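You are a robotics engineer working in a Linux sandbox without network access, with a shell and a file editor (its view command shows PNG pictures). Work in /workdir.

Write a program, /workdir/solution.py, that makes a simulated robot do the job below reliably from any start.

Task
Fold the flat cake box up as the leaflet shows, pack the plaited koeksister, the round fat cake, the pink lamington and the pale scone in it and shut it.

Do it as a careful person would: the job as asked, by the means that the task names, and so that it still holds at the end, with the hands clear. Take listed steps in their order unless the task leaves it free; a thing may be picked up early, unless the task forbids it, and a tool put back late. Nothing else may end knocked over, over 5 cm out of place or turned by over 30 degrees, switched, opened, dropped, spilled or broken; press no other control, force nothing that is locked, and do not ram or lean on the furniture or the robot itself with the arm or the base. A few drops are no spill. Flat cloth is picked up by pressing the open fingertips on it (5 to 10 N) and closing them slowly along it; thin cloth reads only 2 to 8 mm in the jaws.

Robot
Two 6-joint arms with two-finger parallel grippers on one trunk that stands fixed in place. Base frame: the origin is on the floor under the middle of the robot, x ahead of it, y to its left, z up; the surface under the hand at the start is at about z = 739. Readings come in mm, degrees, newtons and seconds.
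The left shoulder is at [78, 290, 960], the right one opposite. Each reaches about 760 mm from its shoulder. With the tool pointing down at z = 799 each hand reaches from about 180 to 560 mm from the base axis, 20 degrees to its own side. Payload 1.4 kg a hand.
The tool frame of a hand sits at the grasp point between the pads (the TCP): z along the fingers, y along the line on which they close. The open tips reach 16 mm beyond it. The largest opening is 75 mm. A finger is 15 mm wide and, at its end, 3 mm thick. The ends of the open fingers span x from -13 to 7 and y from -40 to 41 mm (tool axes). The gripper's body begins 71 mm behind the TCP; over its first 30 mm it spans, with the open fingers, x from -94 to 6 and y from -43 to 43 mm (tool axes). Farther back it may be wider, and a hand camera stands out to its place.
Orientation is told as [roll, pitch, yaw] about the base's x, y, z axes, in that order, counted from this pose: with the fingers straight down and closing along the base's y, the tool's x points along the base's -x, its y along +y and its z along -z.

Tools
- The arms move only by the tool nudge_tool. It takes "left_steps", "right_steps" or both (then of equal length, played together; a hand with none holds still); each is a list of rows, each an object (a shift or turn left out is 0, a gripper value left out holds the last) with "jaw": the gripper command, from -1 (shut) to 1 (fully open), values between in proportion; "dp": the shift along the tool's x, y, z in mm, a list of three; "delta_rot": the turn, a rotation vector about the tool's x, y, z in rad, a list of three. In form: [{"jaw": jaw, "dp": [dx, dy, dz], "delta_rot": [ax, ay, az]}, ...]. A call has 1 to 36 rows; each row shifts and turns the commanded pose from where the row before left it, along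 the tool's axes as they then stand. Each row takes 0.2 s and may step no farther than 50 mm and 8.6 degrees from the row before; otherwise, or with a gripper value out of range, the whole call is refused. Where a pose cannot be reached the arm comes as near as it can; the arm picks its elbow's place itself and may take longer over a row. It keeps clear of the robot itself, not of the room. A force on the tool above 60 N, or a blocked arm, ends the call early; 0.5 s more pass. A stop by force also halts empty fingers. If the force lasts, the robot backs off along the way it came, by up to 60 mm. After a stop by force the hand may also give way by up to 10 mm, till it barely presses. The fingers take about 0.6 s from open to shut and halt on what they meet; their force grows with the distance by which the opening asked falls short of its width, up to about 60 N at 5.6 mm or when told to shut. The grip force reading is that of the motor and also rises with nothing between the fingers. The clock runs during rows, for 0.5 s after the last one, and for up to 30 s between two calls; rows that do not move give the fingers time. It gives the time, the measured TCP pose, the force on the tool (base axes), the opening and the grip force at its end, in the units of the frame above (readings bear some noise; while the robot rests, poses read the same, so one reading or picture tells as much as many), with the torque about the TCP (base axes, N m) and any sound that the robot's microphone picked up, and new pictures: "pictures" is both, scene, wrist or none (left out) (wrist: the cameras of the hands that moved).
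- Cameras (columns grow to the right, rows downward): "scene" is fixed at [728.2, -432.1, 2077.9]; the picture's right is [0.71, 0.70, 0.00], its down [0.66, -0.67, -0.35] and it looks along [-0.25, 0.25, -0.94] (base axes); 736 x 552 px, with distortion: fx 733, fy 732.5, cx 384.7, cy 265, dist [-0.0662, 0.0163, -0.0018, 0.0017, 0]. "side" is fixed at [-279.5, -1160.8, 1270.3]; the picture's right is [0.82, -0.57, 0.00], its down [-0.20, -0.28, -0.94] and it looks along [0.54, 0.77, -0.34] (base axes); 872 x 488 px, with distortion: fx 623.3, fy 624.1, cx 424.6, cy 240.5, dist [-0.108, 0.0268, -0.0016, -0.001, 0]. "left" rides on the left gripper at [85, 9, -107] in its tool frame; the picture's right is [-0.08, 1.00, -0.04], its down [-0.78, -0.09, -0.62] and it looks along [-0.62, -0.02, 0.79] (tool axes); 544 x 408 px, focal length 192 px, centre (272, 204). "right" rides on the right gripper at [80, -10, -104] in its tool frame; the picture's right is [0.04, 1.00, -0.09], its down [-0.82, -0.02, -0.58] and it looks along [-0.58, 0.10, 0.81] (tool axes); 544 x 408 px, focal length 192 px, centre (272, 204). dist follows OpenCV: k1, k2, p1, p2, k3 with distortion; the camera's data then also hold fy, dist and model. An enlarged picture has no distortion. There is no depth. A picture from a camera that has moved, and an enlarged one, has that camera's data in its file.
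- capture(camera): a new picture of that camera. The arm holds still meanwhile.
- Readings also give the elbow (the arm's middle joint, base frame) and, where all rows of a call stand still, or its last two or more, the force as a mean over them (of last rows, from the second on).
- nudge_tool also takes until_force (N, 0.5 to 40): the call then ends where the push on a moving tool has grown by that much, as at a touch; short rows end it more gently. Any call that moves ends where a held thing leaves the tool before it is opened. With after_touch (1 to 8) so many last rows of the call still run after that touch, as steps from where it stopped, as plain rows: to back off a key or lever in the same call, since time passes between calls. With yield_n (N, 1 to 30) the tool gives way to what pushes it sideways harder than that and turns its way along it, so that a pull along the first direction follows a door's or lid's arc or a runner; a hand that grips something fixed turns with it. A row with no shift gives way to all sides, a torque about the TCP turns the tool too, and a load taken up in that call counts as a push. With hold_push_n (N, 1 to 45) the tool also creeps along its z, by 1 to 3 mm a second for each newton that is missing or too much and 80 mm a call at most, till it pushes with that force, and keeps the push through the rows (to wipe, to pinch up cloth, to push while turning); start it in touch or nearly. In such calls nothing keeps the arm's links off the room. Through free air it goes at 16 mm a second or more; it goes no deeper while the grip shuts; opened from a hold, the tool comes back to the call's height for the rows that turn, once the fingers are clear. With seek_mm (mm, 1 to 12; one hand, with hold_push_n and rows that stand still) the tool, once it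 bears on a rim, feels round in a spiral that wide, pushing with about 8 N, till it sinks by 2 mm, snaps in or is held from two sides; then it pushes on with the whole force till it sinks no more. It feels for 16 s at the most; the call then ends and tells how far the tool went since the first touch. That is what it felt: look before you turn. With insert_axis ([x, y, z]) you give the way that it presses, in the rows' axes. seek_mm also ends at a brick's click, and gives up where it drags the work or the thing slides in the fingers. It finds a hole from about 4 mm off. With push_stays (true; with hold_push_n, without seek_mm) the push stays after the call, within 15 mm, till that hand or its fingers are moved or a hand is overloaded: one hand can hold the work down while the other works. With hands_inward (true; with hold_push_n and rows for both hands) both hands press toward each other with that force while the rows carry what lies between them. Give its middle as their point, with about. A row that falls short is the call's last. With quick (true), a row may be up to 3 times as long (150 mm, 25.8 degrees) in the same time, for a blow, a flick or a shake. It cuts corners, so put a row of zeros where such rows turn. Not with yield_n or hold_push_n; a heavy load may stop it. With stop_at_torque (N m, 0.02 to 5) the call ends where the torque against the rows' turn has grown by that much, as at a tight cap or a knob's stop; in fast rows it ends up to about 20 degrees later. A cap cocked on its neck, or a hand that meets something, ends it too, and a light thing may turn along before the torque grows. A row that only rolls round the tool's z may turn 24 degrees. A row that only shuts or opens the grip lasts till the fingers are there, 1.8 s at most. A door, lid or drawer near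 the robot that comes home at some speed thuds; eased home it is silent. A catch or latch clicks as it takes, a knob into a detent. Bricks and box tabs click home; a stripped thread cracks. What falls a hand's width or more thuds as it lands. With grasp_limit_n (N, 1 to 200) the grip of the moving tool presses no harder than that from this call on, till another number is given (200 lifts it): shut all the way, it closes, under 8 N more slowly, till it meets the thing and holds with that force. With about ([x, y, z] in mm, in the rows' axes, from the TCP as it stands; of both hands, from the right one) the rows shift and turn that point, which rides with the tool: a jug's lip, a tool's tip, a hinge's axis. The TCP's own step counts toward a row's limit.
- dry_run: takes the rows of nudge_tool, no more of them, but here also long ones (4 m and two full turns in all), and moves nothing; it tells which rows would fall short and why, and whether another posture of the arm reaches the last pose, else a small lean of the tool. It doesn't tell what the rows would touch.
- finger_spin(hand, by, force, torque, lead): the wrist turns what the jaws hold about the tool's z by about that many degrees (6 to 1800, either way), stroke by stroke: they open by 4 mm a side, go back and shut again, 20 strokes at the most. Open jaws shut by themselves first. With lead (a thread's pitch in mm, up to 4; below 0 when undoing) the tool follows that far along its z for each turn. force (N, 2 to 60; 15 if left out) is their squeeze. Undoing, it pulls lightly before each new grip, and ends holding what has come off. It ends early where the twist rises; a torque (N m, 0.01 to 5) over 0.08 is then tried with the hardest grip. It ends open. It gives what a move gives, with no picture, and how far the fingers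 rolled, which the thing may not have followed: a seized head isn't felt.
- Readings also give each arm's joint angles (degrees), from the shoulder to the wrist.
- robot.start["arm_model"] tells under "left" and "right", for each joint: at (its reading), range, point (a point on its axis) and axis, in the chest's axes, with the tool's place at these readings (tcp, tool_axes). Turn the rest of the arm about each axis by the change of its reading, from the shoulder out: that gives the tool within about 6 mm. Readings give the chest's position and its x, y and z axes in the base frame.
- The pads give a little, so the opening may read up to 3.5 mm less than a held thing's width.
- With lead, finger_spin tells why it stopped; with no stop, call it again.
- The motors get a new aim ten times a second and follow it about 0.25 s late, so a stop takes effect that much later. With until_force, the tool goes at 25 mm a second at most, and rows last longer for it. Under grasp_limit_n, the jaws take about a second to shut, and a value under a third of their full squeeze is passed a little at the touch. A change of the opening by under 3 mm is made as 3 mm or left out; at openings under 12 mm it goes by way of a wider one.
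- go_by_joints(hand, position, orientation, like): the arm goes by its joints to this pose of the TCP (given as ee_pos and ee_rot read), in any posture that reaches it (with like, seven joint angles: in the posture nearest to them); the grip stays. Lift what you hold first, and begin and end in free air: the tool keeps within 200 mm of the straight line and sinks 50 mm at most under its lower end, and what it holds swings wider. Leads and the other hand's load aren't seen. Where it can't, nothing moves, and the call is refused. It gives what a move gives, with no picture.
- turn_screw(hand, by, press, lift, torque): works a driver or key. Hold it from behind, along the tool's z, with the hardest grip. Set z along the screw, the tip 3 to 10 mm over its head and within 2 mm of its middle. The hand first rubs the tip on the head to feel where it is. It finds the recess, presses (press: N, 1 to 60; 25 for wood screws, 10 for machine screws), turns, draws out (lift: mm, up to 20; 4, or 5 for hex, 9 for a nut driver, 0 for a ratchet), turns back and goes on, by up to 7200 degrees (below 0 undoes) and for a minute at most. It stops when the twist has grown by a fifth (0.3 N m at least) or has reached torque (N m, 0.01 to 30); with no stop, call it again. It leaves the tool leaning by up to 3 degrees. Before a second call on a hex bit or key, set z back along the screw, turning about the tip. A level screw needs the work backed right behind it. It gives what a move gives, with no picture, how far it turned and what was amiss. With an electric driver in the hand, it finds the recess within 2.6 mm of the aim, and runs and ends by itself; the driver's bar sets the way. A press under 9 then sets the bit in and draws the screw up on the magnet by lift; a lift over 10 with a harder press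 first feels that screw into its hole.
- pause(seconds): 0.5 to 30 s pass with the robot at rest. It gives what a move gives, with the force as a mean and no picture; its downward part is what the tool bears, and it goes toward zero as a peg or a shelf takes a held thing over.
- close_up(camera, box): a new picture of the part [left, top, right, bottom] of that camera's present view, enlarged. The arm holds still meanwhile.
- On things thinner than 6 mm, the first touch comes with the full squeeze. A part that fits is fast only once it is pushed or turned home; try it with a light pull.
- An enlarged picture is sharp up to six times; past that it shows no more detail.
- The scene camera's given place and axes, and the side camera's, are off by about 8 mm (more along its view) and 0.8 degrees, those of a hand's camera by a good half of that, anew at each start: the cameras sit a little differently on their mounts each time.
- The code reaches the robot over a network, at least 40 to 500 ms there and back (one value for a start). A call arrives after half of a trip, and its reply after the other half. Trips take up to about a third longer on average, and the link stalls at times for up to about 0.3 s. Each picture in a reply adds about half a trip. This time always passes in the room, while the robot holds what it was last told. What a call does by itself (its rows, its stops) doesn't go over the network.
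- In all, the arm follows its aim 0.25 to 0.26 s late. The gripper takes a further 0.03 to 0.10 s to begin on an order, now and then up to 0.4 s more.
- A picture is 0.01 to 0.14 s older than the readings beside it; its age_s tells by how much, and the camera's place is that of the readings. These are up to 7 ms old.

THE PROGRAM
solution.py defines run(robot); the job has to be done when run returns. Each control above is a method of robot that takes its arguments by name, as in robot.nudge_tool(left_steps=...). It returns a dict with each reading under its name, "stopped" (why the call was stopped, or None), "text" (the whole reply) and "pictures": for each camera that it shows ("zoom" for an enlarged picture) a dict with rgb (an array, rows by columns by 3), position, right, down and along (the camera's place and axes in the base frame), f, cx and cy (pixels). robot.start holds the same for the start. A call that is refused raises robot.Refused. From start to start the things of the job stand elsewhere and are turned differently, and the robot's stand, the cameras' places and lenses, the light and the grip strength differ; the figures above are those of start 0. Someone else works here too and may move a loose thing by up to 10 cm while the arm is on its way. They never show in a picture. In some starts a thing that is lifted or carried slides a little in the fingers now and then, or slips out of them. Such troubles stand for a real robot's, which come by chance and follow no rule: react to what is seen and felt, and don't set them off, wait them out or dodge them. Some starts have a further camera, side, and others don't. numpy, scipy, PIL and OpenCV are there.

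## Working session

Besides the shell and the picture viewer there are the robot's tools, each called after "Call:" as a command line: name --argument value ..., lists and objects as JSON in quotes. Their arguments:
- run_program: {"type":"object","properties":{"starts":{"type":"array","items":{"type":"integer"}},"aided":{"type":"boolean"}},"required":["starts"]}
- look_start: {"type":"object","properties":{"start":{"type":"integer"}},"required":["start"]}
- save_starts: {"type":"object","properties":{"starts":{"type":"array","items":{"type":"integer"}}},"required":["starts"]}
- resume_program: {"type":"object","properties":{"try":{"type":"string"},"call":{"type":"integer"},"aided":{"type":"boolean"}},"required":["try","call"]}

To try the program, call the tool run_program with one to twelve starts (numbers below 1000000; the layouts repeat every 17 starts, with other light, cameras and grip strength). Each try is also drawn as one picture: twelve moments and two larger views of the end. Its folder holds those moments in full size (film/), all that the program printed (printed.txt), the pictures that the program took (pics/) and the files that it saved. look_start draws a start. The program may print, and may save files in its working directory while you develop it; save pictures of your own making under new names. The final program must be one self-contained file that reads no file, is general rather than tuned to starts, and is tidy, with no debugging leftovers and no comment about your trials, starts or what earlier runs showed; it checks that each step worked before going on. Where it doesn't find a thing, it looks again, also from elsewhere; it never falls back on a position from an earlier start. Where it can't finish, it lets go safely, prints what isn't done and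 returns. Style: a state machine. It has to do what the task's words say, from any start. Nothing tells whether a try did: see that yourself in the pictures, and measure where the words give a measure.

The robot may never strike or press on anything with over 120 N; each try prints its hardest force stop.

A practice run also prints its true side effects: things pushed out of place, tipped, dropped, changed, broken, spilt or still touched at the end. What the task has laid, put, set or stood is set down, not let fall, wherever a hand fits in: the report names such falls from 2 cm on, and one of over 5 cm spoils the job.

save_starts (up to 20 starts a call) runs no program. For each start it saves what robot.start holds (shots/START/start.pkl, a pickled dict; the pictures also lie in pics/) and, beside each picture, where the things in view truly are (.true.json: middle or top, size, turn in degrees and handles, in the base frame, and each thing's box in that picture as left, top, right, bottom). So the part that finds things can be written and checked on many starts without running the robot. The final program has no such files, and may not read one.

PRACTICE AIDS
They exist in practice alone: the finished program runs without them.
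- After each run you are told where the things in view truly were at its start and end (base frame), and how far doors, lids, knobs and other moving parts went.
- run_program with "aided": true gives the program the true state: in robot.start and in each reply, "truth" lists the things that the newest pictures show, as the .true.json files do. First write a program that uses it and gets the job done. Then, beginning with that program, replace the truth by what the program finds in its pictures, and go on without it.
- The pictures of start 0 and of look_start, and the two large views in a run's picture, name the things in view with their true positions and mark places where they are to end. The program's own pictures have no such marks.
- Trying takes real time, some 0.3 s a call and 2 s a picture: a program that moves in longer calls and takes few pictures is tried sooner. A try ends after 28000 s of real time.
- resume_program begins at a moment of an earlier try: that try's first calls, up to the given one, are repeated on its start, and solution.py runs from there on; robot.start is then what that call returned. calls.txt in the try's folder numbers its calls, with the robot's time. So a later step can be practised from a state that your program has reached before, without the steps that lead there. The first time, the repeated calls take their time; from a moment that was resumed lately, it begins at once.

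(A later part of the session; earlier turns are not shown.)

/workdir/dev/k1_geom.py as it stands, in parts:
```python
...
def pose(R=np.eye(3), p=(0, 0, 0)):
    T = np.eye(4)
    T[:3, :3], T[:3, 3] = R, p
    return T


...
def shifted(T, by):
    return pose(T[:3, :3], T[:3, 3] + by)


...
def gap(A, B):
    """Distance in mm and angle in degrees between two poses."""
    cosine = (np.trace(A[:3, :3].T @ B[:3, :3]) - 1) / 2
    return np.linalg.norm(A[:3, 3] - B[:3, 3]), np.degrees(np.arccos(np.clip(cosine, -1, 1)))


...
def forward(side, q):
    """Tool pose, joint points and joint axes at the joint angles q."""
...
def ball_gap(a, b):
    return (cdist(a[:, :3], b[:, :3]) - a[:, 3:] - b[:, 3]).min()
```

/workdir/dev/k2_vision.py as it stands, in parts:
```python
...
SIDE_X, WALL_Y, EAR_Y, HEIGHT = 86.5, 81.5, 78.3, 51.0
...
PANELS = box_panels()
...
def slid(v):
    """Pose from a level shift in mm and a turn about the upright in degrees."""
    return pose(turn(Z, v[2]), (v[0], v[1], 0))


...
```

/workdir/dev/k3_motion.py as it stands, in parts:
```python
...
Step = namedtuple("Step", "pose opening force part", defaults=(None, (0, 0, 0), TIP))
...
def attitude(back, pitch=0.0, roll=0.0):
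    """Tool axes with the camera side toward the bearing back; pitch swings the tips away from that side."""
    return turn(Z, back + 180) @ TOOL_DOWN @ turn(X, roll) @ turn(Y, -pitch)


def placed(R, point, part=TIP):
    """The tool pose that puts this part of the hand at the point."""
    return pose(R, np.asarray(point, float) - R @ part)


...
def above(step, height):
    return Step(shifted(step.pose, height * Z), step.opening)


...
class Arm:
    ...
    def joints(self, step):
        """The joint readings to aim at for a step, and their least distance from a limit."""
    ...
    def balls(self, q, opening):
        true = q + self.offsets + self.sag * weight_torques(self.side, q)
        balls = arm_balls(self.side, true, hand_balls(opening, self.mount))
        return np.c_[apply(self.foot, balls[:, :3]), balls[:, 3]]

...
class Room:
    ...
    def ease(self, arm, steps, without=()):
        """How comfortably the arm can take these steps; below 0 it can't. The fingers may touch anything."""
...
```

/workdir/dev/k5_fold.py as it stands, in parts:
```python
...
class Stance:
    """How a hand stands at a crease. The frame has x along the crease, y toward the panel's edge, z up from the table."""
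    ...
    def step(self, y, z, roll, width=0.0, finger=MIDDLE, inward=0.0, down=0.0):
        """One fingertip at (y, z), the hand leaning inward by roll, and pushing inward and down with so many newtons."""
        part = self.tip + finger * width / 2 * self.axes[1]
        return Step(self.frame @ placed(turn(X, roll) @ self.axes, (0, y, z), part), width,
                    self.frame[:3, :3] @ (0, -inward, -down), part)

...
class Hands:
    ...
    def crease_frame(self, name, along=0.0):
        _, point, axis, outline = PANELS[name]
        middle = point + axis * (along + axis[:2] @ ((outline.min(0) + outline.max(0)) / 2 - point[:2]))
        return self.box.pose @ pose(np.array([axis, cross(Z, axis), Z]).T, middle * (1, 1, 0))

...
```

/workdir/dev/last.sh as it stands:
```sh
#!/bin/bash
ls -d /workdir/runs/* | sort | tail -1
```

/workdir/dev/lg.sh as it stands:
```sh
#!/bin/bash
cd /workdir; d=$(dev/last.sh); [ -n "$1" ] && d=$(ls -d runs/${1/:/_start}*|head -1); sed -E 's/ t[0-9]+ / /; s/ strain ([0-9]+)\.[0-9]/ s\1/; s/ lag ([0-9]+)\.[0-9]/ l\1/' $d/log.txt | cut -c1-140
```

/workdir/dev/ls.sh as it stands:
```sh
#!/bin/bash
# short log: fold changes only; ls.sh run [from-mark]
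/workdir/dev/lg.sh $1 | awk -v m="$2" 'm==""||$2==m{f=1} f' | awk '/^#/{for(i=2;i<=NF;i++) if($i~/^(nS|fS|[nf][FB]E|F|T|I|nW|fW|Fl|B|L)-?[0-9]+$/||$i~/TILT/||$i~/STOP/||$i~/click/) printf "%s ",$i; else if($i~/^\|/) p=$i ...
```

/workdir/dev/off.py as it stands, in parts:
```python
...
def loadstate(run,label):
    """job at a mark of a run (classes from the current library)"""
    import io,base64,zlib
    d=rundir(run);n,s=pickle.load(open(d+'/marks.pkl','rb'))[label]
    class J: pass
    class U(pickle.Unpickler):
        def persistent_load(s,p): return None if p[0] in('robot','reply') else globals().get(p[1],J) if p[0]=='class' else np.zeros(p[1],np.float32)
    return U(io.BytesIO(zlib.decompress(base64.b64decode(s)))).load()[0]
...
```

```bash
cd /workdir; cat > dev/lr.sh <<'E'
#!/bin/bash
# ridge part of a log, compact
/workdir/dev/lg.sh $1 | awk '/^ridge/{f=1} /^==/{f=0} f' | sed -E 's/\(l w[0-9]+ g[0-9]+\) //; s/w0 g[0-9]+ ?//; s/\|[0-9]+,-?[0-9]+ y-?[0-9]+ ?//; s/ l\[[^]]*\] F\[[^]]*\] w[0-9]+( g[0-9]+)?/ L/; s/^#[0-9]+ //; s/STOP:stopped in row//; s/\(left hand\): the held thing left the tool//'
E
chmod +x dev/lr.sh; for s in 2 5; do echo "## $s"; dev/lr.sh 058:$s | grep -vE '^L.* W (1[0-9]|[56])' | tr '\n' ';' | sed 's/ridge/\nridge/g' | cut -c1-1750; echo; done
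```

```text
## 2

ridge 23.3 [45.  75.5 57. ] [-5.7 -8.  -2. ];r[51 74 79] F[-13 -6 0] T57 I122;r[54 73 67] F[7 4 1] s1 l0;r[50 73 57] F[-10 -6 0] s5 l3;r[53 69 51] F[0 1 9] TILT1 T58 W 8.4 25.6;L F89 T42 I115 W 24 22.5 1.3;r[43 44 10] F[-4 -2 2] W 22.5 1.4;r[43 42 6] F[3 1 9] T43 fS91 W 22.5 1.3;r[42 41 5] F[-2 -1 12] W 22.5 0.7;r[51 66 44] F[1 -1 -2] W 22.5 0.8;L T51 I124 W 9.5 10.5 9.9;L T53 I123 W 8.5 9.7 12.4;L T55 I122 W 7.5 9.2 12.1;r[49 66 44] F[0 -1 -1] T57 W 8.4 27.5;L T51 I124 nS92  5 ;;r[48 67 45] F[1 -2 -2] T54;L T56 I122 W 8.5 8.6 17.8;r[45 54 25] F[7 3 -2] T53  4 ;;L ;r[45 54 23] F[-4 -2 2] T54 W 9.7 8.1;r[43 42 8] F[0 0 5] T55 W 9.4 7.9;r[41 40 6] F[-3 -2 10] W 9.4 7.3;r[42 40 6] F[-2 0 14] W 9.4 7.2;r[42 40 6] F[0 0 20] W 9.4 8.0;r[50 67 46] F[0 1 -2] I121 W 9.4 7.2;L T54 I123 W 7.5 9.4 11.6;r[49 54 24] F[-4 -2 2] T56 W 9.2 10.3;r[44 42 8] F[3 2 5] I121 W 9.0 9.8;r[43 42 8] F[-3 -1 10] T56 W 9.0 9.6;r[43 40 7] F[-1 -1 15] W 9.0 9.2;r[42 40 6] F[-3 0 19] W 9.0 9.9;r[52 68 45] F[0 -1 -1] W 9.0 9.5;L T51 I124  3 ;;r[49 67 47] F[14 6 -1] ;L W 9.5 10.5 6.4;r[43 51 21] F[-3 -2 2] T52 W 10.3 5.7;r[38 39 6] F[-3 -2 3] I122 W 10.3 5.5;r[38 39 5] F[-4 -1 10] W 10.3 5.1;r[39 39 5] F[4 2 15] W 10.3 4.9;r[39 39 5] F[-4 -2 18] T53 W 10.3 4.9;r[50 68 47] F[2 0 -1] W 10.3 4.7;r[45 51 20] F[-3 -2 2] T57 I122 W 8.4 29.4;r[41 41 7] F[1 0 4] W 8.4 29.3;r[41 40 6] F[0 0 10] W 8.4 29.6;r[42 39 6] F[-1 -1 14] W 8.4 29.5;r[42 39 6] F[1 0 20] W 8.4 29.2;r[52 71 82] F[-5 -3 -2] T58 I121;L F52 T33 I80 fFE89;r[-154 -70 240] F[1 3 4] w75;r[-182 -91 188] F[0 -6 -4] w75;L;
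ridge 23.2 [45.  75.5 57. ] [-5.4 -8.1 -2. ];r[54 76 81] F[8 3 0] ;r[50 75 67] F[3 2 0] s1 l1;r[51 76 59] F[-2 -2 1] s2 l2;r[51 73 53] F[0 -1 11] W 8.4 26.9;L T55 I108 W 24 24.6 0.4;r[51 73 54] F[1 2 16] T56 I106 W 24.6 0.1;r[51 73 53] F[-2 0 22] T66 I98 W 24.4 0.2;r[49 73 52] F[-1 1 26] T70 I93 W 24.4 0.1;r[50 73 54] F[-1 -1 1] F88 T54 I103 W 23.7 1.0;L T57 I121 W 9.5 9.4 6.5;L T58 I121 W 8.5 9.0 8.6;L T59 I120 W 7.5 8.8 10.8;r[49 71 54] F[-1 -1 0] W 8.6 18.9;L T58 I120 W 8.5 9.0 7.8;r[49 68 52] F[-3 -1 10] T60 I119 W 8.8 6.3;r[39 43 9] F[-2 -2 3] T63 I117 W 9.0 6.8;r[39 40 6] F[-3 -3 10] W 9.0 6.8;r[39 40 5] F[-1 -1 14] W 9.0 6.7;r[39 40 5] F[-2 -1 17] W 9.0 6.5;r[48 68 46] F[0 0 -1] W 9.0 6.7;L T58 I120 W 7.5 8.8 10.6;r[45 53 24] F[-1 -1 3] T60 W 8.8 9.3;r[41 43 11] F[-2 -1 4] I119 W 8.8 10.3;r[39 40 5] F[-1 -1 8] T61 W 8.8 9.1;r[39 40 5] F[1 0 13] W 8.8 9.3;r[40 39 4] F[0 -2 19] W 8.8 9.5;r[47 67 46] F[0 0 -1] W 8.8 9.7;L T56 I121 W 9.5 10.3 3.1;r[44 56 25] F[-1 0 2] T58 I120 W 10.1 2.1;r[40 41 8] F[0 0 3] W 10.1 2.2;r[40 39 5] F[-1 0 8] W 10.1 2.0;r[40 39 5] F[-3 -2 12] W 10.1 2.1;r[40 39 4] F[-3 -1 18] fS90 W 10.1 2.2;r[46 68 49] F[0 0 -1] T59 W 10.1 2.9;r[43 55 25] F[-3 -3 3] W 8.6 18.5;r[38 42 9] F[-1 0 4] T60 I120 W 8.6 18.8;r[37 39 4] F[1 -1 7] W 8.6 19.0;r[37 38 3] F[0 -1 12] W 8.6 19.2;r[38 37 3] F[2 1 17] W 8.6 19.6;r[49 73 83] F[12 5 0] ;L F52 T39 I80 fFE88;r[-166 -156 189] F[0 1 2] w75;L;

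## 5

ridge 26.0 [60.  75.5 57. ] [-5.8 -7.3 -3.6];r[67 73 78] F[1 -1 -1] T55 I123;r[65 74 66] F[-10 -2 0] s2 l1;r[67 74 60] F[7 0 0] s2 l1;r[64 70 51] F[-1 0 10] TILT1 T56 W 8.4 25.6;L T54 I104 W 24 24.4 0.1;r[63 71 53] F[1 1 17] T57 I102 W 24.4 0.0;r[63 71 51] F[0 1 22] T73 I97 W 24.4 0.0;r[61 71 50] F[0 2 28] W 24.4 0.1;r[63 73 51] F[0 0 2] F88 T64 I92 W 24.4 0.1;L F90 T59 I120 W 9.5 9.0 7.5;L F90 T60 I119 W 8.5 8.6 12.4;L T59 I120 W 7.5 8.4 23.6;r[63 71 51] F[0 -1 1] W 8.4 31.2;L F90 T61 I119 W 8.5 8.8 9.7;r[63 70 51] F[-2 0 13] W 8.8 10.1;r[63 71 52] F[2 0 18] T62 I118 W 8.8 9.5;r[62 76 57] F[2 1 1] T64 I115  6 ;;L T62 I118;r[43 38 3] F[3 2 8] W 8.9 5.8;r[43 38 4] F[2 3 14] W 8.9 5.2;r[43 39 5] F[2 3 19] W 8.9 6.9;r[63 61 41] F[0 0 -1] W 8.9 6.2;L T58 I120 W 7.5 8.8 10.9;r[48 44 13] F[0 0 1] W 8.8 10.4;r[43 38 3] F[0 0 3] W 8.8 10.6;r[43 38 3] F[0 1 9] W 8.8 10.0;r[43 39 3] F[1 2 15] W 8.8 10.6;r[44 39 3] F[3 3 19] W 8.8 10.5;r[66 62 44] F[2 0 1] W 8.8 10.7;L F90 T57 I120 W 9.5 9.1 6.8;r[50 44 13] F[-2 1 1] W 9.1 7.8;r[45 37 3] F[-2 1 3] W 9.0 6.9;r[45 37 3] F[-1 1 8] W 9.0 6.4;r[44 39 3] F[1 2 14] W 9.0 6.8;r[45 39 4] F[-2 2 19] W 9.0 7.1;r[64 62 42] F[0 -1 -1] W 9.0 7.1;r[50 44 14] F[-3 0 -1] W 8.4 22.6;r[45 38 3] F[0 1 4] W 8.4 22.2;r[44 38 3] F[1 2 10] W 8.4 22.5;r[44 39 3] F[-2 1 14] W 8.4 22.1;r[44 40 4] F[-1 2 19] W 8.4 22.1;r[69 69 76] F[-1 -1 -2] ;L F52 T41 I79 fFE88;r[-166 -82 192] F[1 3 4] w74;L;
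ridge 21.9 [60.  75.5 57. ] [-2.4 -8.4 -4.8];r[66 66 75] F[-7 -1 0] ;r[67 74 66] F[9 1 0] s7 l1;r[65 73 61] F[0 0 0] s7 l1;r[57 48 19] F[-1 0 0] W 8.6 27.6;L F88 T53 I102 W 24 23.8 1.1;r[53 34 5] F[-1 0 2] W 23.8 0.8;r[54 33 5] F[-2 1 7] W 23.8 1.1;r[54 34 5] F[-1 2 13] fS89 W 23.8 1.3;r[66 58 43] F[0 0 -2] W 23.8 0.8;L T57 I120 W 9.5 9.4 4.3;L T56 I118 B-0  2 ;;r[65 68 44] F[-2 0 -1] F90 T58 I120;L W 8.5 8.9 8.6;L T59 I120 W 7.5 8.8 10.4;r[63 68 45] F[-1 0 0] W 8.2 40.6;L F90 T59 I120 W 8.5 8.8 12.1;r[55 55 17] F[0 0 0] W 8.8 11.6;r[51 47 4] F[1 0 3] W 8.8 11.7;r[51 48 4] F[0 1 8] W 8.8 11.6;r[51 48 5] F[0 1 13] W 8.8 11.8;r[51 49 5] F[3 2 18] W 8.8 11.8;r[64 68 47] F[-1 0 -1] W 8.6 11.1;L T59 I120 W 7.5 8.8 9.6;r[56 55 17] F[0 0 0] W 8.8 10.0;r[51 47 4] F[1 0 2] W 8.8 11.0;r[51 47 4] F[-2 0 8] W 8.9 10.1;r[51 48 5] F[3 2 13] W 8.9 10.9;r[51 49 5] F[-1 3 18] W 8.9 10.5;r[64 69 47] F[2 0 -1] W 8.8 9.9;L T58 I120 W 9.5 9.0 7.9;r[55 53 17] F[0 0 1] W 9.0 7.6;r[51 46 4] F[0 1 2] W 9.0 7.7;r[52 46 4] F[1 1 8] W 9.0 8.0;r[52 48 5] F[1 2 13] W 9.0 7.5;r[52 49 6] F[2 4 18] W 9.0 7.6;r[65 67 48] F[4 0 -1] W 9.0 7.6;r[55 54 18] F[0 0 1] W 8.5 20.7;r[52 46 5] F[-1 1 2] W 8.5 20.3;r[53 46 4] F[0 1 8] W 8.5 22.0;r[52 47 5] F[-2 1 13] W 8.5 20.7;r[52 47 5] F[0 3 18] W 8.5 21.2;r[67 72 81] F[1 0 -2] T59;L F52 T40 I79 fFE88;r[-165 -261 196] F[0 2 -1] w74;L;
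ridge 17.9 [60.  75.5 57. ] [-2.2 -9.1 -3.6];r[63 73 83] F[-7 -2 -1] ;r[64 75 68] F[0 0 1] s2 l0;r[63 74 61] F[1 0 2] s2 l0;r[63 70 53] F[1 0 10] W 8.6 25.6;L I104 W 24 23.8 0.7;r[62 71 53] F[2 1 16] T74 I93 W 23.8 0.2;r[62 71 53] F[-2 1 20] T76 I92 W 23.6 0.3;r[60 72 52] F[-2 1 27] F89 T80 I87 W 23.6 0.1;r[62 70 52] F[-1 0 0] T63 I95 W 23.8 0.5;L T62 I118 W 9.5 9.0 4.5;L T62 I118 W 8.5 8.8 13.7;L T62 I118 W 7.5 8.8 15.1;r[63 70 52] F[-3 -2 0] W 8.4 43.0;L T62 I118 W 8.5 8.9 10.3;r[64 69 52] F[-2 0 10] W 8.9 10.5;r[64 70 53] F[1 1 17] T63 W 8.9 10.4;r[59 73 56] F[4 1 0] T85 I96  5 ; !heard: c;L ;r[54 44 3] F[2 0 8] W 8.9 33.8;t1230;r[67 70 76] F[0 0 -2] ;L;r[-162 -156 191] F[1 0 1] w75;L;
```

```bash
cd /workdir; cat > /tmp/a.py <<'E'
exec(open('dev/off.py').read())
for run,m in(('058:0','fold_ears'),('058:2','fold_front11'),('058:5','fold_front7'),('057:12','fold_front8')):
  job=loadstate(run,m);h=job.hands;L=job.left;R=job.right;F=job.folds
  if m=='fold_ears': job.box.pose=shifted(slid((420,-125,-4)),job.box.pose[2,3]*Z)
  F.update(top=55.,inner=120.,front=90.)
  for al,pi in((-40,37),(-50,22)):
    s=Stance(h.crease_frame('front',al),180,pi);L.q=L.joints(s.step(-3.4,22,0,9))[0];L.width=9
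    out=[]
    for back,roll,x,pitch in itertools.product((-60,-75,-90,-105,-120),(-15,-25,-35,-45),(40,55,68),(0,)):
        st=Step(job.box.pose@placed(attitude(back,pitch,roll),(x,WALL_Y-6,HEIGHT+6)),0.0)
        f=st._replace(force=-42*Z)
        g=ball_gap(R.balls(R.joints(f)[0],0),L.balls(L.q,9))
        out.append((round(job.room.ease(R,[above(st,25),f],PANELS)),back,roll,x,round(g),round(gap(forward('right',R.joints(f)[0])[0],forward('right',R.joints(st)[0])[0])[0])))
    print(run,al,pi,sorted(out)[::-1][:5])
E
python3 /tmp/a.py
```

```text
058:0 -40 37 [(-112, -120, -15, 40, -17, 130), (-123, -105, -15, 40, -28, 125), (-124, -60, -15, 40, -56, 130), (-124, -120, -15, 55, -11, 130), (-128, -90, -15, 40, -38, 124)]
058:0 -50 22 [(-112, -120, -15, 40, -42, 130), (-123, -105, -15, 40, -51, 125), (-124, -60, -15, 40, -52, 130), (-124, -120, -15, 55, -35, 130), (-128, -90, -15, 40, -53, 124)]
058:2 -40 37 [(-111, -120, -15, 40, -16, 147), (-118, -60, -15, 40, -28, 149), (-121, -105, -15, 40, -37, 121), (-124, -75, -15, 40, -50, 122), (-124, -120, -15, 55, -24, 126)]
058:2 -50 22 [(-111, -120, -15, 40, -45, 147), (-118, -60, -15, 40, -36, 149), (-121, -105, -15, 40, -55, 121), (-124, -75, -15, 40, -53, 122), (-124, -120, -15, 55, -44, 126)]
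058:5 -40 37 [(7, -120, -15, 40, 7, 127), (4, -105, -15, 40, 3, 129), (3, -75, -15, 40, -2, 130), (2, -60, -15, 55, -9, 137), (2, -90, -15, 40, 2, 130)]
058:5 -50 22 [(7, -120, -15, 40, -1, 127), (4, -105, -15, 40, -12, 129), (2, -90, -15, 40, -19, 130), (2, -120, -15, 55, -4, 134), (-5, -60, -15, 55, -27, 137)]
057:12 -40 37 [(-125, -120, -15, 40, -36, 127), (-128, -60, -15, 40, -53, 131), (-133, -105, -15, 40, -47, 124), (-135, -75, -15, 40, -57, 127), (-137, -90, -15, 40, -57, 124)]
057:12 -50 22 [(-125, -120, -15, 40, -49, 127), (-128, -60, -15, 40, -38, 131), (-133, -105, -15, 40, -50, 124), (-135, -75, -15, 40, -47, 127), (-137, -90, -15, 40, -54, 124)]
```

```bash
cd /workdir; dev/ls.sh 058:12 learn_left | cut -c1-170; dev/lg.sh 058:12 | grep -B7 -A3 'STOP' | cut -c1-120 | head -30; dev/ls.sh 058:2 learn_left | awk '/== fold_sides /{exit} {print}' | cut -c1-120
```

```text
 == learn_left 58
[13.4] nS52 nS26 |468,-171 y18 == fold_sides1 68
[10.5] nS103 nS138 nFE-8 nBE-8 nS76 nFE-0 nBE-0 |484,-163 y21 == fold_sides2 78
place [ 441.9 -225.1  738.1] 0.0
[14.0] nS84 TILT1 nS76 |416,-241 y0 == fold_sides3 87
place [ 441.9 -225.1  738.1] 0.0
[14.0] nS84 nS86 nS76 |424,-238 y0 == fold_sides4 96
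[14.0] nS99 nS130 nS145 nFE-22 nBE-22 nS160 nFE-74 nBE-74 nS92 nFE-36 nBE-36 |424,-237 y0 == fold_sides5 107
[14.0] fS51 fS25 |423,-237 y0 == fold_sides6 117
[14.0] fS67 nS91 fS68 fS35 STOP:stopped TROUBLE the right arm stopped: stopped in row 2 (right hand): the force on the tool passed its limit at 60 N (the readings are fro
|402,-238 y0 == fold_sides7 123
place [ 441.9 -225.1  738.1] 0.0
[14.0] nS96 nS97 nS92 |404,-238 y1 == fold_sides8 137
place [ 441.9 -225.1  738.1] 0.0
[14.0] nS96 nS92 |411,-236 y1 == fold_sides9 146
place [ 441.9 -225.1  738.1] 0.0
[14.0] nS96 nS92 |410,-237 y1 == fold_sides10 155
place [ 441.9 -225.1  738.1] 0.0
[14.0] nS95 nS97 nS92 |406,-238 y1 == fold_sides11 164
place [ 441.9 -225.1  738.1] 0.0
[14.0] nS95 nS92 |411,-237 y1 == fold_sides12 173
place [ 441.9 -225.1  738.1] 0.0
[14.0] nS95 nS92 |411,-236 y1 == fold_sides13 182
place [ 441.9 -225.1  738.1] 0.0
[14.0] nS95 nS92 |411,-237 y1 == fold_sides14 191
place [ 441.9 -225.1  738.1] 0.0
[14.0] nS95 nS92 |413,-236 y1 == fold_sides15 200
place [ 441.9 -225.1  738.1] 0.0
[14.0] nS95 fS34 nS96 nS92 |408,-237 y1 == fold_sides16 209
place [ 441.9 -225.1  738.1] 0.0
[14.0] nS95 nS92 |412,-238 y1 == fold_sides17 218
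place [ 441.9 -225.1  738.1] 0.0
[14.0] nS95 nS92 |414,-237 y1 == fold_sides18 227
 == end 227
== fold_sides6 117 cpu 8.1
stance far side 14.0 [86.5  0.   0. ] [-10.   0.   0.]
#118 r[107 -1 47] F[-2 2 2] w75
#119 r[104 0 1] F[-6 1 20] w74
#120 r[103 0 1] F[-1 1 19] w59 g14 |424,-237 y0
#121 r[108 2 19] F[5 -1 16] w42 g1 |402,-238 y0 fS67
#122 (r w41 g11) nS91 fS68
#123 r[129 1 51] F[1 -1 6] w60 fS35 STOP:stopped in row 2 (right hand): the force on the tool passed
TROUBLE the right arm stopped: stopped in row 2 (right hand): the force on the tool passed its limit at 60 N (the readin
== fold_sides7 123 cpu 8.2
#124 r[86 -1 68] F[0 -2 -2] w75 |390,-240 y1
 == learn_left 55
[14.0] nS3 |438,-338 y20 == fold_sides1 65
[14.0] nS7 nS58 nS49 nS23 |442,-337 y20 == fold_sides2 76
[14.0] nS25 nS72 nS38 |448,-336 y20 == fold_sides3 87
[14.0] nS48 nS70 nS85 nS138 nFE-4 nBE-4 nS140 nFE-7 nBE-7 nS79 nFE-0 nBE-0 |445,-337 y20 == fold_sides4 99
place [ 440.2 -215.8  742.7] 0.0
[13.7] nS84 nS79 |429,-243 y0 == fold_sides5 108
[14.0] nS97 nS129 nS145 nFE-20 nBE-20 nS155 nFE-52 nBE-52 nS90 nFE-26 nBE-26 |430,-243 y0 == fold_sides6 119
[14.0] |428,-243 y0 == fold_sides7 129
[14.0] nS111 nS138 nS155 nFE-57 nBE-57 nS161 nFE-77 nBE-77 nS95 nFE-43 nBE-43 |429,-243 y0 == fold_sides8 140
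[14.0] fS7 |427,-243 y0 == fold_sides9 150
[14.0] fS45 fS21 |414,-244 y0 == fold_sides10 160
[14.0] fS25 nS94 fS64 fS33 |399,-246 y0 == fold_sides11 171
[14.0] fS63 fS87 fS129 fS73 |383,-249 y1 == fold_sides12 183
place [ 440.2 -215.8  742.7] 0.0
[14.0] nS91 |433,-239 y0 == fold_sides13 192
[14.0] fS98 fS129 fS146 fFE-20 fBE-20 fS150 fFE-32 fBE-33 fS88 fFE-14 fBE-15 |425,-240 y1 == fold_sides14 203
[14.0] fS108 fS139 fS152 fFE-42 fBE-42 fS160 fFE-76 fBE-76 fS95 fFE-42 fBE-41 |421,-241 y1 == fold_sides15 214
```

```bash
cd /workdir; ls; ls dev; wc -l dev/k*.py dev/x5.py dev/dbg.py
```

```text
__pycache__
dev
pics
runs
shots
solution.py
start0
cal.pkl
dbg.py
e8.py
ed.py
fake.py
feas.py
k1_geom.py
k2_vision.py
k3_motion.py
k4_scene.py
k5_fold.py
k6_cakes.py
k7_job.py
last.sh
lf.sh
lg.sh
ll.sh
lr.sh
ls.sh
mk.sh
mont.py
off.py
old
places.py
res.py
x4.py
x5.py
x6.py
  193 dev/k1_geom.py
  276 dev/k2_vision.py
  347 dev/k3_motion.py
  191 dev/k4_scene.py
  366 dev/k5_fold.py
  173 dev/k6_cakes.py
  253 dev/k7_job.py
   18 dev/x5.py
   72 dev/dbg.py
 1889 total
```

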